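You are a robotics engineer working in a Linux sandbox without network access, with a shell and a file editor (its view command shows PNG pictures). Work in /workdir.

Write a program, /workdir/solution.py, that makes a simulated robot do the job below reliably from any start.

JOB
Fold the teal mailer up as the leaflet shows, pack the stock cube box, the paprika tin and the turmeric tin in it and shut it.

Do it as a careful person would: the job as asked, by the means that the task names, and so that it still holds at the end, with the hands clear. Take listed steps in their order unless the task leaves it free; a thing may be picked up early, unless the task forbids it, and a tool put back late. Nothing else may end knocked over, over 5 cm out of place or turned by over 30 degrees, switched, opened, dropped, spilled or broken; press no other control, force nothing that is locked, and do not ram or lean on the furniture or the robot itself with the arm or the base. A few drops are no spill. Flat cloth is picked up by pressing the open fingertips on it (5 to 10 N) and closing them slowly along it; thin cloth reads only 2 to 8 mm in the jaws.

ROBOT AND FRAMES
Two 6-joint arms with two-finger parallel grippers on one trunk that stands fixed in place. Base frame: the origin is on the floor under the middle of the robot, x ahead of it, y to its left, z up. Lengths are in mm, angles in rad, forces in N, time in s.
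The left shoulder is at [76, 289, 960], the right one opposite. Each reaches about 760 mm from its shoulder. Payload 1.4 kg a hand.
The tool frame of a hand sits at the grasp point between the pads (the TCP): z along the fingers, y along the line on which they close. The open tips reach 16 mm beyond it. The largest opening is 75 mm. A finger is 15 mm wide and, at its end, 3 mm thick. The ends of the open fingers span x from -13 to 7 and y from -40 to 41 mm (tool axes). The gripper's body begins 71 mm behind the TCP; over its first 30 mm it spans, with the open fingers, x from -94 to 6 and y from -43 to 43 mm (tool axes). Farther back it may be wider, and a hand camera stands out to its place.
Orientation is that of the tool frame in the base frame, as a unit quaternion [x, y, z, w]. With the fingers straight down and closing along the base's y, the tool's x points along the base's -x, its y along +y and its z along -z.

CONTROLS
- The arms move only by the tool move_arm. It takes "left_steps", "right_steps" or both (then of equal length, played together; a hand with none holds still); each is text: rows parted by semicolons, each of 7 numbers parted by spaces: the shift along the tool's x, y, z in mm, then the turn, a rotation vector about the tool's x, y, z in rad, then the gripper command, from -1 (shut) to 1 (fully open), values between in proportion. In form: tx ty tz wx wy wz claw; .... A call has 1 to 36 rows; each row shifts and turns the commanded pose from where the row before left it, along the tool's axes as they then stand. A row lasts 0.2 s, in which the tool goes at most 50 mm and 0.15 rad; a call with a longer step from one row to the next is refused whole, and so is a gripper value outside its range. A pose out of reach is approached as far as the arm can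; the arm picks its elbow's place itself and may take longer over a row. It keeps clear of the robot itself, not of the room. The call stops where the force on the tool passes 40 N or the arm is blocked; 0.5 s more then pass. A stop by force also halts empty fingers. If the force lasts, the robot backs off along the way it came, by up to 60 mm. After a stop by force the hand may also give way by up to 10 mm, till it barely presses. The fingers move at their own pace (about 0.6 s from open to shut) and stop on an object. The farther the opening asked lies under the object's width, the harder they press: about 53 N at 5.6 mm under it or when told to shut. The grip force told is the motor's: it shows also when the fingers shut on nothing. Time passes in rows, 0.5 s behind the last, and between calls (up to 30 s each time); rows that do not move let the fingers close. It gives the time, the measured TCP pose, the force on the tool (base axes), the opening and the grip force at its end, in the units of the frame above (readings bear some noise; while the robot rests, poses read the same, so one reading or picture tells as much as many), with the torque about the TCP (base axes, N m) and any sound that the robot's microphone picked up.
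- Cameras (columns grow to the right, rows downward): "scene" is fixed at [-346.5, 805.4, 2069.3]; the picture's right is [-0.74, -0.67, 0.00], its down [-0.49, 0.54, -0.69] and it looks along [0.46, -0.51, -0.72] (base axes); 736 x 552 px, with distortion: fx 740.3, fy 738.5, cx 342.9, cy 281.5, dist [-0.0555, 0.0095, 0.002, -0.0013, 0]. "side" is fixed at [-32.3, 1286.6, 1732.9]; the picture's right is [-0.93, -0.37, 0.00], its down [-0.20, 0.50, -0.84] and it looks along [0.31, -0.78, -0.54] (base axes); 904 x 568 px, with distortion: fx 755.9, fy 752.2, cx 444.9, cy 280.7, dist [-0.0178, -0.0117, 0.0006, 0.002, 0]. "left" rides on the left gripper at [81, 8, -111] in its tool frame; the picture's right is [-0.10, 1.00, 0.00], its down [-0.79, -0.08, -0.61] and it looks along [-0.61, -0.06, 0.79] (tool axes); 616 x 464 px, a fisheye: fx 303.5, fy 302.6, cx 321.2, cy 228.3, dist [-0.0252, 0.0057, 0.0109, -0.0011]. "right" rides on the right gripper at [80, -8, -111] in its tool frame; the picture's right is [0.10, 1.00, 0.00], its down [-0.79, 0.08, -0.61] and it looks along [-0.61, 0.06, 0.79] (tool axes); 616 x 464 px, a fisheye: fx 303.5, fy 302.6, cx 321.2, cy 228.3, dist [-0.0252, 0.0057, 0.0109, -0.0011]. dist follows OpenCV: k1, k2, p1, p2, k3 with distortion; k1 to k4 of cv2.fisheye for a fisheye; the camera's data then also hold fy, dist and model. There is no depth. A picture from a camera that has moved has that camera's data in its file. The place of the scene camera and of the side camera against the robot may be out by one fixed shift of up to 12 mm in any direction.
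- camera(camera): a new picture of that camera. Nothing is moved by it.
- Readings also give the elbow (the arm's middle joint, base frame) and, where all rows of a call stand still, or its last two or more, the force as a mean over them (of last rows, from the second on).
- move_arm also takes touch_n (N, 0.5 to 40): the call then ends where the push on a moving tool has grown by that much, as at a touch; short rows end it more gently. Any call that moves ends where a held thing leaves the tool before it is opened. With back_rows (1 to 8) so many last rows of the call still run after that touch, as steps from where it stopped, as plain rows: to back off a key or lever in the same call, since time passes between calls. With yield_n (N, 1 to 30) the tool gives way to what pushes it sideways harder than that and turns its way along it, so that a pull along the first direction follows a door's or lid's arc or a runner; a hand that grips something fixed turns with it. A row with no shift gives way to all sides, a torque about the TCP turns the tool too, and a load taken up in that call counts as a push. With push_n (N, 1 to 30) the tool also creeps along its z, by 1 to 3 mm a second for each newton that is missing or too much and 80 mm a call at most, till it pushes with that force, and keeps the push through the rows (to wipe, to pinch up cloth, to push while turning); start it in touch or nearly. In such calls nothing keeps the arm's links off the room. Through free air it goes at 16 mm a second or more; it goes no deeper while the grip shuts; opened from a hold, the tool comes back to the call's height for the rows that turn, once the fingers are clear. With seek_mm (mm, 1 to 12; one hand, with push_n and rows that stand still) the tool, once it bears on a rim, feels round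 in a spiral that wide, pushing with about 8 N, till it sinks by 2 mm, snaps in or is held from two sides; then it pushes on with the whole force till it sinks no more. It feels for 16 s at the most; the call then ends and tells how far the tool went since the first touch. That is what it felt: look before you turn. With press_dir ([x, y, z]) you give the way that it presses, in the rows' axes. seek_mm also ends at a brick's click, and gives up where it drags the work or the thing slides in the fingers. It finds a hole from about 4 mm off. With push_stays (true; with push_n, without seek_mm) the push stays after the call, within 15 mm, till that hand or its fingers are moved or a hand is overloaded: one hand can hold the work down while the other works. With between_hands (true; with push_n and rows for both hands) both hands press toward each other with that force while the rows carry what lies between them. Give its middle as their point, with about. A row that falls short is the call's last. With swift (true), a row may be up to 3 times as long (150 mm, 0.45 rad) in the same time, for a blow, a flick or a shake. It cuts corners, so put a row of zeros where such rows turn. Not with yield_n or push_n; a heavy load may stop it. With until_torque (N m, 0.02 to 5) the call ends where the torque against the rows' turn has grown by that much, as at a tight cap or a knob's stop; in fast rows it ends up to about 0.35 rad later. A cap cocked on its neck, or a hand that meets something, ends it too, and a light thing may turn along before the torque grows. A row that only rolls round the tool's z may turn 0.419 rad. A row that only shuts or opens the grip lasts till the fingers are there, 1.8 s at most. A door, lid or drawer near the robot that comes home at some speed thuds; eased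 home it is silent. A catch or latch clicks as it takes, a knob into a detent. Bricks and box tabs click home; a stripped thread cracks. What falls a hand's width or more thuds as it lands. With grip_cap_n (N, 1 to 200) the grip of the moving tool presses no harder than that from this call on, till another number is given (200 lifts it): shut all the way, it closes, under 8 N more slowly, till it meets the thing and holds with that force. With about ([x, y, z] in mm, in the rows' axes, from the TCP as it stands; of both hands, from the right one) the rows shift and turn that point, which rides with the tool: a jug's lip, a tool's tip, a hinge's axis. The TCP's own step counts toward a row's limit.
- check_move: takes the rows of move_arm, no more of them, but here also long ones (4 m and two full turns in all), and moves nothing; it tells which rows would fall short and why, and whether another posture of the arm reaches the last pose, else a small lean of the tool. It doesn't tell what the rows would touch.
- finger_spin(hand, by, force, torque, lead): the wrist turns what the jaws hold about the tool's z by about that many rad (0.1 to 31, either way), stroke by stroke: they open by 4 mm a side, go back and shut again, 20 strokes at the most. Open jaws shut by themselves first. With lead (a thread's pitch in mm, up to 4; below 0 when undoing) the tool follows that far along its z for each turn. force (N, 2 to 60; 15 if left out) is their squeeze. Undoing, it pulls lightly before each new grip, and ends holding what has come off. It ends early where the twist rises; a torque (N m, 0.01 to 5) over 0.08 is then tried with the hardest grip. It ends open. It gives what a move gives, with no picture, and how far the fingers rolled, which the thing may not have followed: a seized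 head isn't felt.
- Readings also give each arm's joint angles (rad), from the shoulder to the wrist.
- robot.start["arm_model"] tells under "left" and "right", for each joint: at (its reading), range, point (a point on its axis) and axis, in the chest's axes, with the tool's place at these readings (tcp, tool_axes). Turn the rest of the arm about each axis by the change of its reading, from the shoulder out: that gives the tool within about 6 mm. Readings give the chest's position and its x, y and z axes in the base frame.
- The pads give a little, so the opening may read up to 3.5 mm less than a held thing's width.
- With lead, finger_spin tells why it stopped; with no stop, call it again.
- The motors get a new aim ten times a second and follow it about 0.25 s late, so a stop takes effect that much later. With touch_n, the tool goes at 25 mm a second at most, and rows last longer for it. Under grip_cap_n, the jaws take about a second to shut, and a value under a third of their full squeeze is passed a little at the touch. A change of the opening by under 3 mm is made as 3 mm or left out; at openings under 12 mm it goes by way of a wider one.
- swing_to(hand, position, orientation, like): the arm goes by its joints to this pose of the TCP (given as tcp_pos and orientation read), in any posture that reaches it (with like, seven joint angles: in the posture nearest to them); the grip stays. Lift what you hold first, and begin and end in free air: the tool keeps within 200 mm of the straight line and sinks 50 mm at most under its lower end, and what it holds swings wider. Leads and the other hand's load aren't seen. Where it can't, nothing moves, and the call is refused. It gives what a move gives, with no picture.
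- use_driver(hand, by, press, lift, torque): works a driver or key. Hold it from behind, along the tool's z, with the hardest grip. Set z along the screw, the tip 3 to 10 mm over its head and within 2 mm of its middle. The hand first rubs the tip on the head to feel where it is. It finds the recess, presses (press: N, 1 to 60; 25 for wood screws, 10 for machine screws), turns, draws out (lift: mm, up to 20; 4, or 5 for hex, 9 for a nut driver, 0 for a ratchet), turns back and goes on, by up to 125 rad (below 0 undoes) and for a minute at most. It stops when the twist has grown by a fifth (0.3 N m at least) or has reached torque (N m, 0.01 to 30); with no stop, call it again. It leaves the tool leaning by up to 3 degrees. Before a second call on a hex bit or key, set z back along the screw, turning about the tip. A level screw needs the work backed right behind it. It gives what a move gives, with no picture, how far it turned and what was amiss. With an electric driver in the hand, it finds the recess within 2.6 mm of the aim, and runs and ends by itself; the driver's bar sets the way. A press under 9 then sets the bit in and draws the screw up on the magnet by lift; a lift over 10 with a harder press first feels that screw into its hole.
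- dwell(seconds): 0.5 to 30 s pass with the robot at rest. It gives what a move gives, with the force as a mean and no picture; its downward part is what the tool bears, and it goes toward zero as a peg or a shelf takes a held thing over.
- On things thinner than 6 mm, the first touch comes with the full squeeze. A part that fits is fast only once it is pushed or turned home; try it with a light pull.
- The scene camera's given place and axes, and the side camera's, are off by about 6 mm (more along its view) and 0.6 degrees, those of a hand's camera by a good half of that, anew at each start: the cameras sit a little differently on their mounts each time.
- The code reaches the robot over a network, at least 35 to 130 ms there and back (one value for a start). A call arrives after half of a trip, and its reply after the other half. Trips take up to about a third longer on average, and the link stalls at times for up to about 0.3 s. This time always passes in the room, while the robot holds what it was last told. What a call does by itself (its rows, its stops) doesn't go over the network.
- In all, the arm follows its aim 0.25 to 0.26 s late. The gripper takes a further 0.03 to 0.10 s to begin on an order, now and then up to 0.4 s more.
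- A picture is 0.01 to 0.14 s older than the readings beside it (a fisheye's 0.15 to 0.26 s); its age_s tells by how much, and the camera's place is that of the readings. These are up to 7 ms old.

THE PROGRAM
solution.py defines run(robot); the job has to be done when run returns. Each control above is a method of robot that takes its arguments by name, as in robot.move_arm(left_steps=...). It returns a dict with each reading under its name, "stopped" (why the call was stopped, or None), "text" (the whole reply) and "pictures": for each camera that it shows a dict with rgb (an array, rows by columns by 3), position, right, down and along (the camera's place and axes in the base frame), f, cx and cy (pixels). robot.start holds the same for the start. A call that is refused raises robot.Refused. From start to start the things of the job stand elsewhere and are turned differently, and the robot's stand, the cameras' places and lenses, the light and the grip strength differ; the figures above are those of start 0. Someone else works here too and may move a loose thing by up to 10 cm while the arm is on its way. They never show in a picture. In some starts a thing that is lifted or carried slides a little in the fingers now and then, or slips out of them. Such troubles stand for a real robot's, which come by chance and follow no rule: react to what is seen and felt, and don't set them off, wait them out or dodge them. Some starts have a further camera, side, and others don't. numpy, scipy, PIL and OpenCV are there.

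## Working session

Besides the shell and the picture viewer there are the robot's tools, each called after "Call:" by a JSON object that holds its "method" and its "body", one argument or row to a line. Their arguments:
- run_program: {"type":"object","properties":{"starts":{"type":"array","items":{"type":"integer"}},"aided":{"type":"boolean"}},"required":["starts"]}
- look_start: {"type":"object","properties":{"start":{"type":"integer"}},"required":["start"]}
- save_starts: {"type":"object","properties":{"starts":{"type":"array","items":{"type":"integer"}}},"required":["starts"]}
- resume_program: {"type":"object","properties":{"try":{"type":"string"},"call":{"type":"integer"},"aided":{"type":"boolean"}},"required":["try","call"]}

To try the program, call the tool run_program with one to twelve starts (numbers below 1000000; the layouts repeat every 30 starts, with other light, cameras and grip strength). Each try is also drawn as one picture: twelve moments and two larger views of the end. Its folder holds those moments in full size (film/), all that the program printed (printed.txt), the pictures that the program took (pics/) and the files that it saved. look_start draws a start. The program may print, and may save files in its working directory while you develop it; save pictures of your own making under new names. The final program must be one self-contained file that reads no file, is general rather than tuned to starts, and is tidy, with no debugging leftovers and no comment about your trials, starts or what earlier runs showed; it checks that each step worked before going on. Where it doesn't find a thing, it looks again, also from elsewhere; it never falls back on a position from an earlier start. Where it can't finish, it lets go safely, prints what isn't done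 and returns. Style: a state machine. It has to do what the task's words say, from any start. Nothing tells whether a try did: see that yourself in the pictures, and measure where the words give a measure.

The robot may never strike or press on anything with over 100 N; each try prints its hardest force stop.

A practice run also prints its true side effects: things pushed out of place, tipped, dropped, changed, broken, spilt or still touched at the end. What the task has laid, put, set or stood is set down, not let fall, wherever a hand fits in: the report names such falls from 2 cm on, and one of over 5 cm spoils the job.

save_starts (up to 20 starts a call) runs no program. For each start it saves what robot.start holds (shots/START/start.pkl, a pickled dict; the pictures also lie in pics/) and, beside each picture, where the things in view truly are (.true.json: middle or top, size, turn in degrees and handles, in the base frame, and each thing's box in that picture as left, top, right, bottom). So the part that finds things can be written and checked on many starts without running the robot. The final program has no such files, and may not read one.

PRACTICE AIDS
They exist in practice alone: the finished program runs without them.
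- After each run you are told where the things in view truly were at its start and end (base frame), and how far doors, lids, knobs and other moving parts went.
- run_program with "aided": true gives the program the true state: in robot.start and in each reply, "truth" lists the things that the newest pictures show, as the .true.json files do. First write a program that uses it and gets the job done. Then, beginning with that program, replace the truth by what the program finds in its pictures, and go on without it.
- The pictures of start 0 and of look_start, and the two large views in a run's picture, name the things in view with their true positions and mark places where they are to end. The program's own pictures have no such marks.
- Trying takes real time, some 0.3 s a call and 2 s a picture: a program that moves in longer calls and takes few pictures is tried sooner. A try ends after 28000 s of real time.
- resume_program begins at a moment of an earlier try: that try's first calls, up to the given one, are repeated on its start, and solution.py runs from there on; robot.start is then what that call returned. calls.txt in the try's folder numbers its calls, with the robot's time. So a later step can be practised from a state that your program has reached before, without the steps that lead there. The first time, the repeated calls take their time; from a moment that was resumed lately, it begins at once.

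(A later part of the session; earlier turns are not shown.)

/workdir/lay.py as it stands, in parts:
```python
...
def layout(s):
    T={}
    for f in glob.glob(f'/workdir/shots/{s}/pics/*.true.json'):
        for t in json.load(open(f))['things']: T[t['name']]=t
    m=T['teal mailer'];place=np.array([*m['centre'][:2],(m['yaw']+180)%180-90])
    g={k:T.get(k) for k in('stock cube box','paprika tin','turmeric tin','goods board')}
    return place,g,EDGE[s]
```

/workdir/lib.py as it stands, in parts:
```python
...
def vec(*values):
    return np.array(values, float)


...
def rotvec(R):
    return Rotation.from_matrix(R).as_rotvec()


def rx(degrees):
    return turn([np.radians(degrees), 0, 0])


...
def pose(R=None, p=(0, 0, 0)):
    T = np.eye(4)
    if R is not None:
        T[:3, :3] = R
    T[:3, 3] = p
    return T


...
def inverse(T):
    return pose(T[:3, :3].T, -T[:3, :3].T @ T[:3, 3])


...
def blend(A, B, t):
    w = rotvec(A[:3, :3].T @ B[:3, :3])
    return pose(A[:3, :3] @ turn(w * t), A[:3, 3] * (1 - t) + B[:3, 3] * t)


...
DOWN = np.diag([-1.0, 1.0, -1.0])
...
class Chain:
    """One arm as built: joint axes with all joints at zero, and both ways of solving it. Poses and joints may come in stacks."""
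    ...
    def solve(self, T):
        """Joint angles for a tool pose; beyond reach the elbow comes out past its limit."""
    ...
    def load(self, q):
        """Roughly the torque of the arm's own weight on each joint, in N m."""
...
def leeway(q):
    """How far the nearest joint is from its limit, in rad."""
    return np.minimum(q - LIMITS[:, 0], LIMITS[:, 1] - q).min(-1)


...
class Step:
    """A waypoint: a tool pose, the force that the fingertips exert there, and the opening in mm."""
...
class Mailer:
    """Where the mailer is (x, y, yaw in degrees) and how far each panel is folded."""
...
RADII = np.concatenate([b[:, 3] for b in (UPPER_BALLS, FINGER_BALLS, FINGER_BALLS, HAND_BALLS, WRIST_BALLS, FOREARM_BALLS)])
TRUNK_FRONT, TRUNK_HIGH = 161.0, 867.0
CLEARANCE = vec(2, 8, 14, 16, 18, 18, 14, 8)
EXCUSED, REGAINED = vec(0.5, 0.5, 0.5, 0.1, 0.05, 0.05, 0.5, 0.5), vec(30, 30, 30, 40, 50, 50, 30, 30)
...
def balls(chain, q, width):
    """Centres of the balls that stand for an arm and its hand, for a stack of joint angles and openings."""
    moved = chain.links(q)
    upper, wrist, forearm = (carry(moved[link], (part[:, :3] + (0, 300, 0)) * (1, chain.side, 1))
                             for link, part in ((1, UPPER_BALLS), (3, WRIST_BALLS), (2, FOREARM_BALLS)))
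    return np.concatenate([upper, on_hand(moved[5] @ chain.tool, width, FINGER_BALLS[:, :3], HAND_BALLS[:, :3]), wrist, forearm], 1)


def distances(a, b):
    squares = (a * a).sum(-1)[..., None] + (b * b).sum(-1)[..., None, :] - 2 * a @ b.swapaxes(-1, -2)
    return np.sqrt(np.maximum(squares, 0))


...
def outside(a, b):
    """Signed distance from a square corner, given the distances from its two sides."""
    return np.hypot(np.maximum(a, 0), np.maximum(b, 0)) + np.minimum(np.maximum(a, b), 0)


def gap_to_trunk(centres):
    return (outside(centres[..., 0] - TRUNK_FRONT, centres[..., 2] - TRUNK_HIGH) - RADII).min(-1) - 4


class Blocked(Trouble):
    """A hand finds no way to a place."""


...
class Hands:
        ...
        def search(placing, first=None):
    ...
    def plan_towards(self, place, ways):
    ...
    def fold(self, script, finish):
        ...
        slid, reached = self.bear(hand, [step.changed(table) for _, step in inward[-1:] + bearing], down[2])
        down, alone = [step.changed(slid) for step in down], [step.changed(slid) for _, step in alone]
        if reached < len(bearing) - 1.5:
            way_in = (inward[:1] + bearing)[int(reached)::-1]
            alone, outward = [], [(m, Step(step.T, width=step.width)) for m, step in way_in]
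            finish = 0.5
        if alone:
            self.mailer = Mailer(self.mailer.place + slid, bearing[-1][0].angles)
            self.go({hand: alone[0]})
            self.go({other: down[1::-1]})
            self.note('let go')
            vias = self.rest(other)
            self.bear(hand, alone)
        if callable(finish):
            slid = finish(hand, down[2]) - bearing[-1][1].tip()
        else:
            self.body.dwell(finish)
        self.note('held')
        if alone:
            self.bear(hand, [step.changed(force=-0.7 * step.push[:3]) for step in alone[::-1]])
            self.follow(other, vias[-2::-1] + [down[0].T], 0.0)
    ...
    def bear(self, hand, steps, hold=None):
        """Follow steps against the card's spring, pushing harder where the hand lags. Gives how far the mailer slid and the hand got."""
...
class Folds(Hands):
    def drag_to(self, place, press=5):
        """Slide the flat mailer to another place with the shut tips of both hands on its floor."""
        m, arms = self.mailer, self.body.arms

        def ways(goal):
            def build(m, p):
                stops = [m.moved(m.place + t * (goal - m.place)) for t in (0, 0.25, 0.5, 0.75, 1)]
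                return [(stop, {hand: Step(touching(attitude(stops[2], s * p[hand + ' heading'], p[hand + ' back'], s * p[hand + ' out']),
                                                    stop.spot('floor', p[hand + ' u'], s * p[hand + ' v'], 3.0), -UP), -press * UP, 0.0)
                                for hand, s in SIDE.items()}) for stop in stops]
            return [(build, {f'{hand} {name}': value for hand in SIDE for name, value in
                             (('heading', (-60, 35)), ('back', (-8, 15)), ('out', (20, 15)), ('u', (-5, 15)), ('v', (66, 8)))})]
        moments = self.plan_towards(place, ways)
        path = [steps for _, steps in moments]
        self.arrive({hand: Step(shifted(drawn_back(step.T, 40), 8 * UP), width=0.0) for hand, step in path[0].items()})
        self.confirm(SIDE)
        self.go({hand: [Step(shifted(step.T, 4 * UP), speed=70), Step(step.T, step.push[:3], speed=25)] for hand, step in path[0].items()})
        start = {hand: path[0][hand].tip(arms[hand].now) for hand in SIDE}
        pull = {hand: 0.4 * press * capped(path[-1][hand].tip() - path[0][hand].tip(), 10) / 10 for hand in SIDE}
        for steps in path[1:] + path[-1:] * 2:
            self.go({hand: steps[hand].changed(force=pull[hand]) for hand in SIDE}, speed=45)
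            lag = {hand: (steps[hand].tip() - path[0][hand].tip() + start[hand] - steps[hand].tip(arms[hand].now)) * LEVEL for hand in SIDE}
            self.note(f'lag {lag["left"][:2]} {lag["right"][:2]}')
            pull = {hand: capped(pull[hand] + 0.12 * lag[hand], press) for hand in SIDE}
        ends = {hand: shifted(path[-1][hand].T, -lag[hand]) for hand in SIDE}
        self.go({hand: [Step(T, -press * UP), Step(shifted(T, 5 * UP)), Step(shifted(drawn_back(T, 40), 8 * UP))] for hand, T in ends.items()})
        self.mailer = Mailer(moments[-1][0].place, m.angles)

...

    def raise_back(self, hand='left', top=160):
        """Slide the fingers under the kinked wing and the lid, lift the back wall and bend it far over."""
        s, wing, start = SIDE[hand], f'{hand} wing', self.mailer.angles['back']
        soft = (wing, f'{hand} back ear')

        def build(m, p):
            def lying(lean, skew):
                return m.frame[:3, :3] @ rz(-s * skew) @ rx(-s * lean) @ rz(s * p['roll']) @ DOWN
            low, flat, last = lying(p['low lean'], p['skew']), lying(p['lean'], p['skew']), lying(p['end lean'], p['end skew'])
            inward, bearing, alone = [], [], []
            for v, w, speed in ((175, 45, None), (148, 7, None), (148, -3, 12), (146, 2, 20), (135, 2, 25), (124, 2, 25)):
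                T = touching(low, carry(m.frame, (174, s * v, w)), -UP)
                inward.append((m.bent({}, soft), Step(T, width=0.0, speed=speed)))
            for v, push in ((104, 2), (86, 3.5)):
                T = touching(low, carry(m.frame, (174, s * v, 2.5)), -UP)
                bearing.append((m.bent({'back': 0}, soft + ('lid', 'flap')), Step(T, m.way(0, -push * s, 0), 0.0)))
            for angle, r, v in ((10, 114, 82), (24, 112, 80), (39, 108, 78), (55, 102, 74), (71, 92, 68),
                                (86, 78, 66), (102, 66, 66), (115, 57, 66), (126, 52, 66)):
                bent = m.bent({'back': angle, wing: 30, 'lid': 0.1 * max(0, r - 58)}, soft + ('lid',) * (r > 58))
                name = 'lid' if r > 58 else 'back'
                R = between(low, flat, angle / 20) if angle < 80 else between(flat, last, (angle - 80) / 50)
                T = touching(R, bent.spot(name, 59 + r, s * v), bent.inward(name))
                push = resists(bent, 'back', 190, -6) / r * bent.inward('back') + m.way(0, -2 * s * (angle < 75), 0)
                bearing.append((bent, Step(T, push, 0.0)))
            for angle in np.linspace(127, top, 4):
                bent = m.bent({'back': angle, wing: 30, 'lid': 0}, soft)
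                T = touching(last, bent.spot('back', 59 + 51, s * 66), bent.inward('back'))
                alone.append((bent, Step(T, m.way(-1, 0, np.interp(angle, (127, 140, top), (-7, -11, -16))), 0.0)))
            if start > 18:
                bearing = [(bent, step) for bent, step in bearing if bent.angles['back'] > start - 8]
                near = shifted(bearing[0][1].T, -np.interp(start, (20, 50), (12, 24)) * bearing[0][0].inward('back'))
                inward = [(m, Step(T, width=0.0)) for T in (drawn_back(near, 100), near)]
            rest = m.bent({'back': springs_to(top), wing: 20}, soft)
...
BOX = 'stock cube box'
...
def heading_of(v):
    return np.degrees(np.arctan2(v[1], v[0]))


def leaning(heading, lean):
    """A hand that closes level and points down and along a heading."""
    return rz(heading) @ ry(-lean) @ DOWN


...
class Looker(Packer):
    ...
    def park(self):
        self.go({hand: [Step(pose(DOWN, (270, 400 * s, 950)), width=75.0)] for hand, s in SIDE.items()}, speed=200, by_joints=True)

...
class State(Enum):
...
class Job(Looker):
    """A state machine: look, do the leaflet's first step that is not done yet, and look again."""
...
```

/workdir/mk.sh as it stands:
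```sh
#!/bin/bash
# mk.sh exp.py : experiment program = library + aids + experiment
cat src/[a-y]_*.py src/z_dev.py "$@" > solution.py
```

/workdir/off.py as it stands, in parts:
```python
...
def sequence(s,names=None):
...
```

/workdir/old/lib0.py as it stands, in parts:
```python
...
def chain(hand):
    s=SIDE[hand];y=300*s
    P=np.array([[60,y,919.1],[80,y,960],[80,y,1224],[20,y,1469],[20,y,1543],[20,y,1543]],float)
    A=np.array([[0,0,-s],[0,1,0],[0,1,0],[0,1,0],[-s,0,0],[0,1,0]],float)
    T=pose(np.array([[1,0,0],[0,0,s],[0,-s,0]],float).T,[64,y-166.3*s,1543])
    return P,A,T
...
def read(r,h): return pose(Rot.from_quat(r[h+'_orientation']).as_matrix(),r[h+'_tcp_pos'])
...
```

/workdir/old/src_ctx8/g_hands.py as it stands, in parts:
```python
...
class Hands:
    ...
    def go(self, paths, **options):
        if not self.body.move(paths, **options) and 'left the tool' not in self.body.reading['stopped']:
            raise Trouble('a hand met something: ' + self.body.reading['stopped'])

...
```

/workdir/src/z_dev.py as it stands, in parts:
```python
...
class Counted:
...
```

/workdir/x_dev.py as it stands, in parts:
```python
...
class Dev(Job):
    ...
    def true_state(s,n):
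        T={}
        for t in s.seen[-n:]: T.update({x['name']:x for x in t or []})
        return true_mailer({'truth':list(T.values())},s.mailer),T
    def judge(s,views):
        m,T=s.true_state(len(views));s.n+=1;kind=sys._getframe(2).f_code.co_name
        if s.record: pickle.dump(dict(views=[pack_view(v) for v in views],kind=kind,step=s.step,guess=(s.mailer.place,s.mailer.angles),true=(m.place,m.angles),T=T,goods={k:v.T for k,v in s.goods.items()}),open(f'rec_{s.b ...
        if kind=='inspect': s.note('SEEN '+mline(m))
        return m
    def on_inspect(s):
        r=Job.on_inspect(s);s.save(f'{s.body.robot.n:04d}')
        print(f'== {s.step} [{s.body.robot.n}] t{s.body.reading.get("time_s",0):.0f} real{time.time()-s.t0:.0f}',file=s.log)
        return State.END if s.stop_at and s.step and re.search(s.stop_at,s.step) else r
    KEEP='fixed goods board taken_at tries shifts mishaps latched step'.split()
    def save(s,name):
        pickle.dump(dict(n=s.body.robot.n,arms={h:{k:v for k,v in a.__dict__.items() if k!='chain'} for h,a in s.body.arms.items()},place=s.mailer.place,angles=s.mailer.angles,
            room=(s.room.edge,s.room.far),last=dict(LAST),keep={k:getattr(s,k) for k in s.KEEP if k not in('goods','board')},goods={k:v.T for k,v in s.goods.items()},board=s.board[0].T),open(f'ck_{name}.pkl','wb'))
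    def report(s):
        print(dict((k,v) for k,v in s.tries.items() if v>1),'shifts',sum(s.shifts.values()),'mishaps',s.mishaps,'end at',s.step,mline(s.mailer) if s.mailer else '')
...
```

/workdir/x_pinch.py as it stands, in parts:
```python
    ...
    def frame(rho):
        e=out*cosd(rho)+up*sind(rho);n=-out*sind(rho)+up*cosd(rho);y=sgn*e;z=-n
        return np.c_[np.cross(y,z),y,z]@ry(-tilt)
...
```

```bash
cd /workdir; cat g1.py g2.py | cut -c1-260; grep -l check_move runs/*/solution.py old/* -r | head
```

```text
from lib import *
import pickle,re,glob
np.set_printoptions(precision=0,suppress=True,linewidth=200)
CH={h:Chain(SIDE[h]) for h in SIDE}
def frames(h,T):
    c=CH[h];q=c.solve(T);F=[];A=np.eye(4)
    for p,a,ang in zip(c.points,c.axes,q):
        R=turn(a*ang);A=A@pose(R,p-R@p);F.append(A)
    s=SIDE[h];Mi=np.diag([1,s,1,1.]);O=pose(p=(0,300*s,0))@Mi
    return np.array([F[1]@O,F[2]@O,F[3]@O,F[4]@O,F[5]@c.tool@Mi])   # upper, fore, l4, l5, tool
AA=[];BB=[]
for f in glob.glob('runs/*/guard.pkl'):
    for d in pickle.load(open(f,'rb')):
        m=re.findall(r'(\w+) hand would fall short: [^(]*\(row (\d+): ([^;]*);',d['text']);h=d['mover']
        if any(int(r)==1 for _,r,_ in m) or len(m)>1: continue
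        k=int(m[0][1])-1 if m else None;why=m[0][2] if m else ''
        Ts=d['P'][h]
        if k is None: S=[(Ts[-1],0)]
        else: S=[(blend(Ts[k-1],Ts[k],.5),1)]
        for T,lab in S:
            if d['body']:
                if lab and 'body' not in why: continue
                BB.append((frames(h,T),d['width'],lab,SIDE[h]))
            else:
                if lab and 'other' not in why: continue
                o=OTHER[h];AA.append((frames(h,T),frames(o,d['P'][o][0]),d['width'],lab))
pickle.dump((AA,BB),open('guard_data.pkl','wb'));print(len(AA),sum(a[3] for a in AA),len(BB),sum(a[2] for a in BB))
import numpy as np,pickle
np.set_printoptions(precision=0,suppress=True,linewidth=200)
AA,BB=pickle.load(open('guard_data.pkl','rb'))
FA=np.array([a[0] for a in AA]);FB=np.array([a[1] for a in AA]);Wd=np.array([a[2] for a in AA],float);L=np.array([a[3] for a in AA])
# link, x,y,z,r, finger side
S=[(4,0,0,8,10,1),(4,0,0,8,10,-1),(4,-14,5,-25,20,1),(4,-14,-5,-25,20,-1),(4,-20,10,-60,25,1),(4,-20,-10,-60,25,-1),(4,-60,10,-65,25,1),(4,-60,-10,-65,25,-1),
(4,-15,25,-90,25,0),(4,-15,-25,-90,25,0),(4,-70,25,-90,25,0),(4,-70,-25,-90,25,0),(4,-44,0,-130,40,0),(4,85,25,-120,25,0),(4,85,-10,-120,25,0),(4,70,0,-140,25,0),(4,30,0,-130,20,0),(4,-44,0,-166,40,0),
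(3,20,0,1543,40,0),(2,20,0,1545,40,0),(2,55,0,1545,35,0),(2,-15,0,1545,35,0),(2,20,0,1505,35,0),(1,20,20,1469,35,0),(1,20,-20,1469,35,0),(1,20,0,1420,35,0),(1,20,0,1370,35,0),(1,25,0,1310,35,0)]
S=np.array(S,float);lk=S[:,0].astype(int);fs=S[:,5];X=S[:,1:5].copy();X0=X.copy()
def cen(F,X):
    P=X[None,:,:3]+(Wd[:,None]*fs[None]/2)[...,None]*np.array([0,1,0]);G=F[:,lk]
    return np.einsum('nkij,nkj->nki',G[...,:3,:3],P)+G[...,:3,3],G[...,:3,:3]
m=np.zeros_like(X);v=m.copy()
for it in range(900):
    A,RA=cen(FA,X);B,RB=cen(FB,X);D=A[:,:,None]-B[:,None];dist=np.linalg.norm(D,axis=3);gap=dist-X[None,:,None,3]-X[None,None,:,3]
    tau=max(.7,6*(1-it/500));g=gap.min((1,2));w=np.exp(-(gap-g[:,None,None])/tau);w/=w.sum((1,2),keepdims=True)
    e=np.where(L==1,g,np.minimum(g,0));de=np.clip(e,-6,6)[:,None,None]*w
    U=D/dist[...,None]*de[...,None]
    G=np.zeros_like(X);G[:,:3]=np.einsum('nkij,nki->kj',RA,U.sum(2))-np.einsum('nkij,nki->kj',RB,U.sum(1));G[:,3]=-de.sum((0,2))-de.sum((0,1))
    G+=(X-X0)*.05
    m=.9*m+.1*G;v=.99*v+.01*G*G;X-=(.6 if it<600 else .15)*m/(np.sqrt(v/(1-.99**(it+1)))+1e-3)
    if it%150==0 or it==899: print(it,np.sqrt((e[L==1]**2).mean()).round(1),np.percentile(e[L==1],[1,5,25,50,75,95,99]),(e[L==0]<-5).sum())
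use=(w[L==1].sum((0,2))+w[L==1].sum((0,1)))
for k in range(len(S)): print(lk[k],X[k],fs[k],int(use[k]))
pickle.dump((lk,X,fs),open('guard_fit.pkl','wb'))
runs/003_start4/solution.py
runs/011_start11/solution.py
runs/016_start11/solution.py
runs/017_start1/solution.py
runs/017_start2/solution.py
runs/044_start11/solution.py
old/e11.py
old/e8.py
```

```bash
cd /workdir; cat > /tmp/e_probe.py <<'E'
def run(robot):
    j=Job(robot);j.park();arm=j.body['right'];rng=np.random.default_rng(0);out=[]
    j.go({'left':[Step(pose(DOWN,(100,650,950)))]},speed=200,by_joints=True)
    while len(out)<260:
        R=leaning(rng.uniform(-30,120),rng.uniform(-10,60))@rx(rng.uniform(-30,30));y=rng.uniform(-200,180);z=rng.uniform(850,1150)
        P=[pose(R,(x,y,z)) for x in np.arange(340,40,-10)]
        P=[T for T in P if leeway(arm.chain.solve(T))>0.05]
        if len(P)<18 or P[0][0,3]<330: continue
        P=[blend(arm.sent,P[0],t) for t in (0.25,0.5,0.75)]+P;last=arm.sent;rows=[]
        for T in P:
            D=inverse(last)@T;last=T;rows.append(' '.join(f'{v:.5f}' for v in (*D[:3,3],*rotvec(D[:3,:3]),-1)))
        try: t=robot.check_move(right_steps=';'.join(rows))['text']
        except robot.Refused as e: t='REF '+str(e)
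        out.append((P,t))
    pickle.dump(out,open('mast.pkl','wb'));print(out[0][1][:400])
E
./mk.sh /tmp/e_probe.py
```

```text
(no output)
```

Call:
{"method": "run_program", "body": {
  "starts": [11],
  "aided": true
}}

```text
start 11: the program ran to its end; ended at 21 s after 262 calls; force stops 0; side effects: none; picture: runs/084_start11/film.png
truly, at the start (base frame, mm): teal mailer middle [364.0, 84.0, 741.0], turned -96.0 degrees; stock cube box middle [683.0, -249.0, 762.0], turned -71.0 degrees; teal mailer inside top [368.0, 84.0, 743.0], turned -96.0 degrees; paprika tin middle [603.0, -277.0, 762.0], turned -71.0 degrees; turmeric tin middle [523.0, -305.0, 762.0], turned -71.0 degrees; teal mailer front wall middle [277.0, 93.0, 741.0], turned to 0.0 degrees (shut 90.0, open 0.0); teal mailer right front ear middle [265.0, -27.0, 741.0], turned to -0.0 degrees (shut 90.0, open 0.0); teal mailer right outer wall middle [351.0, -43.0, 741.0], turned to -0.0 degrees (shut 90.0, open 0.0); teal mailer right wall top middle [347.0, -75.0, 741.0], turned to 0.0 degrees (shut 90.0, open 0.0); teal mailer right inner wall middle [344.0, -107.0, 741.0], turned to 0.0 degrees (shut 90.0, open 0.0); teal mailer left front ear middle [290.0, 214.0, 741.0], turned to -0.0 degrees (shut 90.0, open 0.0); teal mailer back wall middle [452.0, 75.0, 741.0], turned to -0.0 degrees (shut 90.0, open 0.0); teal mailer right back ear middle [437.0, -45.0, 741.0], turned to 0.0 degrees (shut 90.0, open 0.0); teal mailer left outer wall middle [377.0, 211.0, 741.0], turned to -0.0 degrees (shut 90.0, open 0.0); teal mailer left wall top middle [381.0, 243.0, 741.0], turned to 0.0 degrees (shut 90.0, open 0.0); teal mailer left back ear middle [463.0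, 195.0, 741.0], turned to 0.0 degrees (shut 90.0, open 0.0)
truly, at the end (base frame, mm): teal mailer middle [364.0, 84.0, 741.0], turned -96.0 degrees; stock cube box middle [683.0, -249.0, 762.0], turned -71.0 degrees; teal mailer inside top [368.0, 84.0, 743.0], turned -96.0 degrees; paprika tin middle [603.0, -277.0, 762.0], turned -71.0 degrees; turmeric tin middle [523.0, -305.0, 762.0], turned -71.0 degrees; teal mailer right inner wall middle [344.0, -107.0, 741.0], turned to 0.0 degrees (shut 90.0, open 0.0); teal mailer right wall top middle [347.0, -75.0, 741.0], turned to 0.0 degrees (shut 90.0, open 0.0); red lead middle [606.0, -460.0, 743.0]; goods board middle [603.0, -277.0, 746.0], turned -71.0 degrees; teal mailer right outer wall middle [351.0, -43.0, 741.0], turned to -0.0 degrees (shut 90.0, open 0.0); teal mailer right front ear middle [265.0, -27.0, 741.0], turned to -0.0 degrees (shut 90.0, open 0.0); teal mailer right back ear middle [437.0, -45.0, 741.0], turned to 0.0 degrees (shut 90.0, open 0.0); blue lead middle [606.0, -610.0, 743.0]
truly, parts that move: teal mailer front wall turns from 90 (shut) to 0 (open) degrees: 0 at the start, 0 to 0 on the way, 0 at the end; teal mailer right front ear turns from 90 (shut) to 0 (open) degrees: -0 at the start, -0 to -0 on the way, -0 at the end; teal mailer right outer wall turns from 90 (shut) to 0 (open) degrees: -0 at the start, -0 to -0 on the way, -0 at the end; teal mailer right wall top turns from 90 (shut) to 0 (open) degrees: 0 at the start, 0 to 0 on the way, 0 at the end; teal mailer right inner wall turns from 90 (shut) to 0 (open) degrees: 0 at the start, 0 to 0 on the way, 0 at the end; teal mailer left front ear turns from 90 (shut) to 0 (open) degrees: -0 at the start, -0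 to -0 on the way, -0 at the end; teal mailer back wall turns from 90 (shut) to 0 (open) degrees: -0 at the start, -0 to -0 on the way, -0 at the end; teal mailer right back ear turns from 90 (shut) to 0 (open) degrees: 0 at the start, 0 to 0 on the way, 0 at the end
right hand would fall short: row 32, 33 (row 32: the arm would meet the robot's body; short by 7.0 mm and 0.0 rad; no clear posture reaches the last pose from here; it does with the tool turned by [-0.07, 0.209, 0.14] rad about the base axes)
```

```bash
cd /workdir; cat > /tmp/t2.py <<'E'
exec(open('/workdir/lib.py').read());import pickle
np.set_printoptions(precision=0,suppress=True,linewidth=200)
c=Chain(-1);D=[];free=[]
for P,t in pickle.load(open('runs/084_start11/mast.pkl','rb')):
    m=re.search(r'\(row (\d+): ([^;]*); short by ([\d.]+)',t)
    if t.startswith('REF'): continue
    if m and 'body' in m[2] and int(m[1])>4:
        k=int(m[1])-1;T=P[k].copy();T[0,3]+=min(float(m[3]),12);C=balls(c,c.solve(T)[None],np.zeros(1))[0];D.append((gap_to_trunk(C),C,c.solve(T),T));k-=2
    else: k=int(m[1])-3 if m else len(P)-1
    free+=[balls(c,c.solve(T)[None],np.zeros(1))[0] for T in P[3:k+1]]
print(len(D),len(free),np.percentile([d[0] for d in D],[0,10,25,50,75,90,100]))
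odd=[d for d in D if d[0]>12]
for g,C,q,T in odd[:40]:
    d=np.hypot(C[:,0],C[:,1])-RADII;i=d.argmin();print(round(g),T[:3,3],'ball',i,C[i],round(d[i]),np.degrees(q))
pickle.dump((D,free),open('/tmp/mast.pkl','wb'))
E
python3 /tmp/t2.py
```

```text
148 6138 [-18.  -7.   9.  32.  41.  41.  41.]
41 [  67.    7. 1131.] ball 34 [  41.    1. 1329.] 5 [ 94.  -7.  80.  73.  97. -11.]
24 [197. -61. 882.] ball 36 [ 132.   -4. 1112.] 88 [ 75.  12. 118.  48. 117.   5.]
41 [  65.  163. 1000.] ball 36 [  26.    0. 1182.] -18 [ 95.   7. 107.  14. 112.  19.]
41 [ 96.  13. 937.] ball 36 [  27.   -5. 1174.] -17 [ 95.   6. 110.  52. 122.  39.]
41 [ 88. 164. 961.] ball 39 [  17.   10. 1196.] -12 [ 98.  34.  70.  61. 136.  63.]
41 [  85.  152. 1074.] ball 37 [  18.    9. 1266.] -8 [ 97.  21.  65.  59. 121.   5.]
41 [  95.  147. 1080.] ball 37 [  16.   14. 1269.] -7 [ 97.  23.  62.  68. 135.  56.]
41 [  56.   69. 1087.] ball 34 [  13.    2. 1267.] -23 [ 99. -13. 107.  37. 118.  40.]
41 [  71. -114.  959.] ball 34 [   8.  -42. 1135.] 7 [102. -19. 126.  64. 110.  12.]
27 [201.  17. 878.] ball 36 [ 151.   31. 1121.] 110 [ 74.  19. 106.  44. 106.  -2.]
30 [115. -70. 922.] ball 36 [  25.    4. 1140.] -18 [ 95.  10. 113.  79. 131.  96.]
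32 [ 205. -103.  872.] ball 23 [173. -66. 988.] 178 [ 45. -13. 143.  30.  66. -45.]
41 [ 92. -38. 969.] ball 34 [   7.  -44. 1135.] 9 [102. -21. 131.  50. 134.  87.]
41 [ 267. -198.  947.] ball 36 [ 104. -280. 1113.] 255 [ 17. -58. 160.  19.  80.   9.]
41 [  75.   18. 1145.] ball 34 [  20.  -24. 1333.] -4 [ 98. -13.  89.  60. 108. -12.]
41 [ 78.  40. 957.] ball 34 [  14.    5. 1144.] -22 [ 99. -11. 131.  17. 116.   3.]
41 [105. -88. 933.] ball 23 [  82.  -84. 1057.] 110 [ 65. -47. 153.  30.  69. -15.]
41 [  72.  -65. 1041.] ball 34 [  20.  -15. 1217.] -12 [ 98. -11. 101.  83. 120.  73.]
31 [ 85.  48. 925.] ball 36 [  17.   38. 1163.] -2 [ 96.  16. 100.  54. 121.  38.]
41 [ 200. -195.  980.] ball 22 [ 155. -200. 1056.] 249 [ 17. -44. 136.  56.  70.   3.]
41 [ 134.   56. 1020.] ball 27 [ -10.    1. 1029.] -8 [ 93.  -1. 105.  48. 136.  65.]
41 [ 131.  -53. 1033.] ball 34 [  17.  -28. 1181.] -3 [ 99. -17. 115.  69. 144.  78.]
41 [  75. -168.  947.] ball 10 [  81. -120. 1047.] 140 [ 49. -39. 141.  70.  53. -44.]
41 [  86.  -25. 1077.] ball 34 [  23.   -8. 1266.] -12 [ 98. -12.  97.  68. 109. -11.]
37 [ 80. 138. 930.] ball 27 [-13.  20. 968.] 6 [ 92.  14. 107.  23. 110.  38.]
22 [ 201. -130.  923.] ball 22 [ 130. -149.  972.] 193 [ 50. -65. 167.  18.  95.  21.]
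41 [112. -80. 963.] ball 5 [111. -69. 948.] 125 [ 65. -46. 147.  33.  74.   3.]
24 [ 208. -188.  870.] ball 23 [ 122. -156.  957.] 191 [ 38. -49. 163.  33.  77. -67.]
41 [ 75. 173. 979.] ball 40 [  11.  -23. 1201.] -8 [ 98.  41.  53.  78. 132.  82.]
41 [ 126.   13. 1029.] ball 34 [  13.   23. 1179.] -9 [ 98.  -7. 110.  58. 145.  79.]
17 [ 91.  94. 909.] ball 40 [  23.   -3. 1168.] -11 [ 95.  44.  65.  77. 115.   3.]
41 [ 118.   80. 1028.] ball 27 [ -15.   26. 1086.] 12 [ 87.  11.  83.  66. 117.  66.]
41 [ 217. -158.  898.] ball 27 [  83. -221.  942.] 218 [ 27. -44. 159.  24.  77.  23.]
41 [ 98. -36. 940.] ball 34 [  -4.  -54. 1103.] 18 [105. -22. 143.  30. 140.  59.]
41 [ 115.   17. 1046.] ball 27 [  -7.   34. 1139.] 17 [ 82.   4.  85.  84. 108.  98.]
14 [ 142. -188.  904.] ball 5 [ 135. -177.  891.] 218 [   6.  -19.  147.   74.   39. -106.]
15 [195. -27. 864.] ball 22 [150. -40. 939.] 152 [ 60.  -3. 139.  14.  86.  15.]
41 [  64.  -12. 1103.] ball 23 [  12.  -12. 1218.] 10 [101. -29. 112.  45. 113.   6.]
41 [  71.  -28. 1090.] ball 23 [  14.    8. 1197.] 9 [ 94. -13.  93.  70.  98.  -7.]
41 [146.   3. 963.] ball 36 [  26.    4. 1171.] -18 [ 95.   9. 108.  64. 146.  74.]
```

```bash
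cd /workdir; cat > /tmp/t2.py <<'E'
exec(open('/workdir/lib.py').read());import pickle
np.set_printoptions(precision=0,suppress=True,linewidth=200)
c=Chain(-1);D=[];free=[]
def feats(T):
    q=c.solve(T);C=balls(c,q[None],np.zeros(1))[0]
    own=(distances(C[:5],C[5:33])-RADII[:5,None]-RADII[5:33]).min()
    return gap_to_trunk(C),(np.hypot(C[:,0]+25,C[:,1])-RADII).min(),own,C,q
for P,t in pickle.load(open('runs/084_start11/mast.pkl','rb')):
    m=re.search(r'\(row (\d+): ([^;]*); short by ([\d.]+) mm and ([\d.]+)',t)
    if t.startswith('REF'): continue
    if m and 'body' in m[2] and int(m[1])>5 and abs(P[int(m[1])-1][0,3]-P[int(m[1])-2][0,3])<11:
        k=int(m[1])-1;T=P[k].copy();T[0,3]+=5;D.append((*feats(T),T,m[3],m[4]));k-=2
    else: k=int(m[1])-3 if m else len(P)-1
    free+=[feats(T)[:3] for T in P[3:k+1]]
free=np.array(free);print(len(D),np.percentile(free,[0,.2,1,5],axis=0))
for g,ma,own,C,q,T,a,b in D:
    if g>8 and ma>35:
        G=outside(C[...,0]-TRUNK_FRONT,C[...,2]-TRUNK_HIGH)-RADII;i=G.argmin()
        print(round(g),round(ma),round(own),T[:3,3],'ball',i,C[i],np.degrees(q),a,b)
print(sorted(round(d[1]) for d in D if d[0]>20 and d[2]>40))
E
python3 /tmp/t2.py
```

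```text
147 [[-16.   5. -13.]
 [-16.  12.  -6.]
 [ -8.  22.   7.]
 [  7.  43.  35.]]
23 111 79 [195. -61. 882.] ball 6 [176. -61. 896.] [ 76.  12. 118.  49. 117.   5.] 7.0 0.0
12 190 73 [195. -45. 850.] ball 6 [182. -53. 868.] [ 52.  -6. 148.   5.  77.  17.] 5.0 0.0
23 126 128 [195.  17. 878.] ball 6 [178.  13. 894.] [ 75.  19. 106.  44. 106.  -1.] 11.0 0.0
32 201 84 [ 205. -103.  872.] ball 6 [ 196. -118.  887.] [ 45. -13. 143.  30.  66. -45.] 5.0 0.0
41 264 -3 [ 265. -198.  947.] ball 0 [  79. -294.  960.] [ 17. -58. 160.  20.  80.  10.] 7.0 0.0
41 129 -9 [105. -88. 933.] ball 0 [  69. -282.  960.] [ 65. -47. 153.  30.  69. -15.] 5.0 0.0
41 262 -5 [ 195. -195.  980.] ball 0 [  79. -294.  960.] [ 18. -45. 137.  57.  70.   3.] 10.0 0.0
41 155 -11 [  75. -168.  947.] ball 0 [  73. -285.  960.] [ 49. -39. 141.  70.  53. -44.] 5.0 0.0
11 187 -8 [ 165. -197.  905.] ball 5 [ 164. -203.  887.] [ 56. -15. 136.  61. 100.  -2.] 6.0 0.0
22 206 18 [ 195. -130.  923.] ball 27 [  67. -216.  911.] [ 53. -67. 167.  20.  97.  22.] 11.0 0.0
41 141 -8 [105. -80. 963.] ball 0 [  68. -282.  960.] [ 67. -47. 147.  33.  76.   5.] 13.0 0.0
22 205 27 [ 205. -188.  870.] ball 7 [ 179. -171.  892.] [ 39. -50. 164.  34.  78. -66.] 8.0 0.0
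41 227 6 [ 215. -158.  898.] ball 0 [  78. -291.  960.] [ 28. -45. 159.  24.  77.  23.] 7.0 0.0
14 229 8 [ 135. -188.  904.] ball 11 [ 130. -176.  890.] [   7.  -21.  149.   74.   39. -105.] 12.0 0.0
15 175 87 [195. -27. 864.] ball 6 [180. -33. 881.] [ 60.  -3. 139.  14.  86.  15.] 5.0 0.0
14 144 144 [195.  28. 858.] ball 6 [182.  24. 878.] [ 66.  19. 110.  36.  90.  11.] 12.0 0.0
10 55 199 [175.  38. 873.] ball 5 [180.  41. 855.] [ 77.  13. 116.  32. 114.  50.] 10.0 0.0
21 100 113 [185.  15. 887.] ball 5 [191.  18. 870.] [ 77.   4. 126.  22. 107.  -4.] 12.0 0.0
41 174 -10 [ 125. -159.  937.] ball 0 [  72. -284.  960.] [ 53. -76. 157.  51.  70. -35.] 10.0 0.0
36 120 -4 [  65. -181.  930.] ball 11 [  62. -182.  912.] [ 73. -30. 138.  69.  73. -26.] 4.0 0.0
41 230 -11 [ 195. -158.  939.] ball 0 [  76. -288.  960.] [ 38. -42. 145.  43.  75. -17.] 4.0 0.0
11 134 178 [185.  32. 875.] ball 11 [181.  32. 857.] [ 63.  23. 100.  59.  92.  91.] 4.0 0.0
30 231 -8 [ 155. -179.  921.] ball 11 [ 156. -168.  906.] [ 18. -49. 152.  55.  48. -47.] 6.0 0.0
29 212 109 [205. -97. 863.] ball 5 [199. -94. 846.] [ 42.   5. 129.  44.  61. -48.] 8.0 0.0
10 187 63 [ 185. -159.  865.] ball 5 [ 180. -164.  848.] [ 48.   9. 125.  58.  97.  30.] 5.0 0.0
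41 248 -8 [ 225. -146.  908.] ball 0 [  77. -289.  960.] [ 34. -35. 151.  27.  77.   0.] 4.0 0.0
41 243 -5 [ 205. -179.  946.] ball 0 [  76. -288.  960.] [ 36. -37. 139.  49.  84.  -4.] 10.0 0.0
41 139 -9 [105. -79. 964.] ball 0 [  69. -282.  960.] [ 62. -47. 148.  31.  69.   5.] 12.0 0.0
20 119 -14 [  65. -115.  912.] ball 11 [  58. -111.  896.] [ 62. -24. 143.  48.  54. -24.] 10.0 0.0
40 249 -8 [ 205. -145.  921.] ball 28 [ 135. -258.  920.] [ 24. -45. 157.  27.  56. -15.] 8.0 0.0
41 231 -10 [ 215. -165.  997.] ball 0 [  75. -286.  960.] [ 43. -57. 144.  40.  91.  -8.] 5.0 0.0
41 227 -9 [ 175. -134.  946.] ball 0 [  78. -291.  960.] [ 27. -35. 144.  45.  49. -24.] 5.0 0.0
11 112 96 [205. -94. 873.] ball 7 [175. -71. 881.] [ 76.  -4. 139.  32. 112. -44.] 12.0 0.0
27 143 196 [205. 167. 854.] ball 5 [197. 174. 839.] [63. 42. 82. 33. 60. -3.] 8.0 0.0
24 105 174 [205.  72. 873.] ball 6 [188.  60. 885.] [ 78.  17. 115.  19. 107. -19.] 6.0 0.0
21 139 113 [205. -22. 859.] ball 6 [189. -23. 877.] [ 69.  18. 112.  43. 102.  -1.] 9.0 0.0
41 120 -11 [  55. -134.  981.] ball 0 [  60. -280.  960.] [ 91. -60. 143.  53.  85. -14.] 11.0 0.0
18 112 141 [195.   9. 877.] ball 6 [175.  11. 890.] [ 77.  19. 108.  44. 118.  21.] 7.0 0.0
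41 238 -1 [ 235. -196.  973.] ball 0 [  75. -287.  960.] [ 41. -46. 141.  44. 106.  16.] 4.0 0.0
20 163 185 [215.  57. 856.] ball 22 [170. -10. 893.] [ 63.   8. 144. -24.  74. -30.] 9.0 0.0
41 114 -11 [  75. -171.  940.] ball 0 [  63. -280.  960.] [ 82. -36. 138.  65.  86. -13.] 13.0 0.0
[-10, -4, -3, -2, -2, -2, -1, 1, 1, 1, 2, 2, 2, 2, 3, 3, 4, 4, 4, 4, 6, 6, 7, 7, 7, 7, 8, 8, 8, 9, 9, 9, 9, 10, 10, 11, 11, 11, 12, 13, 13, 15, 15, 16, 16, 20, 20, 23, 23, 26, 28, 28, 29, 33, 100, 105, 111, 126, 139, 143, 201, 212]
```

```bash
cd /workdir; sed -i 's/np.zeros(1))\[0\]/np.full(1,75.))[0]/; s/if g>8 and ma>35:/if g>8 and ma>35 and own>10:/' /tmp/t2.py; python3 /tmp/t2.py
```

```text
147 [[-17.   5. -13.]
 [-17.  12.  -6.]
 [-12.  21.   7.]
 [  2.  40.  34.]]
22 183 18 [ 195. -130.  923.] ball 27 [  67. -216.  911.] [ 53. -67. 167.  20.  97.  22.] 11.0 0.0
[-10, -4, -3, -2, -2, -2, -1, 1, 1, 1, 2, 2, 2, 2, 3, 3, 4, 4, 4, 4, 6, 6, 7, 7, 7, 7, 7, 8, 8, 8, 9, 9, 9, 9, 10, 10, 11, 11, 11, 12, 13, 15, 15, 15, 16, 16, 17, 20, 20, 22, 28]
```

```bash
cd /workdir; python3 - <<'E'
import re
def sub(f,a,b,n=1):
    s=open(f).read();assert s.count(a)>=1,(f,a);open(f,'w').write(s.replace(a,b,n))
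sub('src/f_room.py','''def gap_to_trunk(centres):
    return (outside(centres[..., 0] - TRUNK_FRONT, centres[..., 2] - TRUNK_HIGH) - RADII).min(-1) - 4
''','''def gap_to_trunk(centres):
    """An arm's distance from the trunk, from the mast on it, and from its own upper arm."""
    x, y, z = np.moveaxis(centres, -1, 0)
    trunk = (np.minimum(outside(x - TRUNK_FRONT, z - TRUNK_HIGH) - 4, np.hypot(x + 25, y) - 30) - RADII).min(-1)
    own = distances(centres[..., :5, :], centres[..., 5:33, :]) - RADII[:5, None] - RADII[5:33]
    return np.minimum(trunk, own.min((-1, -2)) - 5)
''')
sub('src/f_room.py','CLEARANCE = vec(2, 8, 14,','CLEARANCE = vec(2, 16, 14,')
sub('src/h_folds.py','''(86, 78, 66), (102, 66, 66), (115, 57, 66), (126, 52, 66)):
                bent = m.bent({'back': angle, wing: 30, 'lid': 0.1 * max(0, r - 58)}, soft + ('lid',) * (r > 58))''',
'''(86, 78, 66), (102, 66, 66), (115, 57, 66), (126, 52, 66), (136, 51, 66)):
                bent = m.bent({'back': angle, wing: 30, 'lid': 0.1 * max(0, r - 58) - 1.6 * max(0, angle - 126)}, soft + ('lid',) * (r > 58))''')
sub('src/h_folds.py','for angle in np.linspace(127, top, 4):','for angle in (127, *np.linspace(137, top, 3)):')
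sub('src/h_folds.py',"def raise_back(self, hand='left', top=160):","def raise_back(self, hand='left', top=156):")
sub('src/g_hands.py','self.go({hand: alone[0]})','self.go({hand: alone[1]})')
sub('src/g_hands.py','self.bear(hand, alone)','self.bear(hand, alone[1:])')
sub('src/h_folds.py','''        moments = self.plan_towards(place, ways)
        path =''','''        slack = vec(7, 7, 4)
        moments = self.plan_towards(place + np.clip(0.3 * (place - m.place), -slack, slack), ways)
        path =''')
sub('x_dev.py',"m,T=s.true_state(len(views));s.n+=1;","m,T=s.true_state(len(views));m=s.gauged(m) if 'teal mailer' in T else m;s.n+=1;")
sub('x_dev.py',"    def judge(s,views):","""    gauge=np.eye(4);limit=1750
    def gauged(s,m):
        F=s.gauge@m.frame;return Mailer((*F[:2,3],heading_of(F[:3,0])),m.angles)
    def search_goods(s,names):
        if not s.board and s.aided: s.gauge=s.mailer.frame@inverse(s.true_state(2)[0].frame)
        Job.search_goods(s,names)
    def judge(s,views):""")
sub('x_dev.py',"T=T,goods=","T=T,gauge=s.gauge,latched=set(s.latched),goods=")
sub('x_dev.py',"KEEP='fixed","KEEP='gauge fixed")
sub('x_dev.py',"return State.END if s.stop_at","return State.END if s.tries[s.step]>=3 or s.body.reading['time_s']>s.limit or s.stop_at")
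E
cat > e.py <<'E'
def run(robot):
    j=Dev(Counted(robot))
    try: j.run()
    except Exception:
        import traceback;print(traceback.format_exc()[-900:])
    j.report()
E
cat src/[a-y]_*.py > lib.py; ./mk.sh x_dev.py e.py; cat > /tmp/t3.py <<'E'
exec(open('/workdir/off.py').read())
for s in (2,7): sequence(s,['pinch','back','kinkF','front'])
E
python3 /tmp/t3.py; cat lay.py; python3 - <<'E'
exec(open('/workdir/off.py').read())
for s in range(30):
    p,g,e=layout(s);print(s,np.round(p).astype(int),e,np.round(g['paprika tin']['centre'][:2]).astype(int),g[BOX]['yaw']+90,end=' | ')
E
```

```text
L2 e317 f739 [439. 197.  10.] pinch:0 back:2 kinkF:4 front:5 8s
L7 e299 f736 [440.  37.  22.] pinch:2 back:1 kinkF:0 front:4 2s
import json,glob,numpy as np
EDGE=[292,267,302,295,362,285,271,292,222,362,355,250,250,173,285,295,348,310,215,243,197,348,145,355,222,295,197,267,173,267]
def layout(s):
    T={}
    for f in glob.glob(f'/workdir/shots/{s}/pics/*.true.json'):
        for t in json.load(open(f))['things']: T[t['name']]=t
    m=T['teal mailer'];place=np.array([*m['centre'][:2],(m['yaw']+180)%180-90])
    g={k:T.get(k) for k in('stock cube box','paprika tin','turmeric tin','goods board')}
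    return place,g,EDGE[s]
0 [433 108 -13] 292 [ 516 -275] 18.0 | 1 [408 227  -9] 267 [ 588 -135] 180.0 | 2 [439 197  10] 302 [ 511 -159] 158.0 | 3 [451 131 -23] 295 [ 556 -186] 20.0 | 4 [502 274  -5] 362 [548 -81] 11.0 | 5 [444 105 -37] 285 [ 484 -303] 172.0 | 6 [412  79   9] 271 [ 490 -328] 15.0 | 7 [440  37  22] 292 [ 464 -285] -22.0 | 8 [376 186  -9] 222 [ 400 -204] 92.0 | 9 [472 160   6] 362 [ 633 -137] 183.0 | 10 [447 109 -11] 355 [ 490 -297] -90.0 | 11 [364  84  -6] 250 [ 603 -277] 19.0 | 12 [429 129 -30] 250 [ 467 -217] 10.0 | 13 [337 221 -25] 173 [511 -61] 10.0 | 14 [479 175 -40] 285 [ 493 -195] 12.0 | 15 [459 252   0] 295 [ 621 -110] 37.0 | 16 [491 245   2] 348 [576 -98] -11.0 | 17 [449   5   4] 310 [ 590 -317] 36.0 | 18 [374 206 -15] 215 [ 381 -178] 75.0 | 19 [397 197  17] 243 [ 426 -200] 264.0 | 20 [403 194  47] 197 [ 520 -188] 39.0 | 21 [476 171 -39] 348 [ 539 -150] 171.0 | 22 [338 110 -40] 145 [ 393 -302] 107.0 | 23 [450 177 -15] 355 [ 597 -229] 22.0 | 24 [378  61 -17] 222 [ 437 -281] -14.0 | 25 [436  65  -3] 295 [ 499 -260] -20.0 | 26 [318 -35  -6] 197 [ 468 -310] 213.0 | 27 [413 109 -24] 267 [ 596 -198] 43.0 | 28 [333 170   5] 173 [ 507 -114] 89.0 | 29 [464 185  -8] 267 [ 451 -213] 185.0 | 
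```

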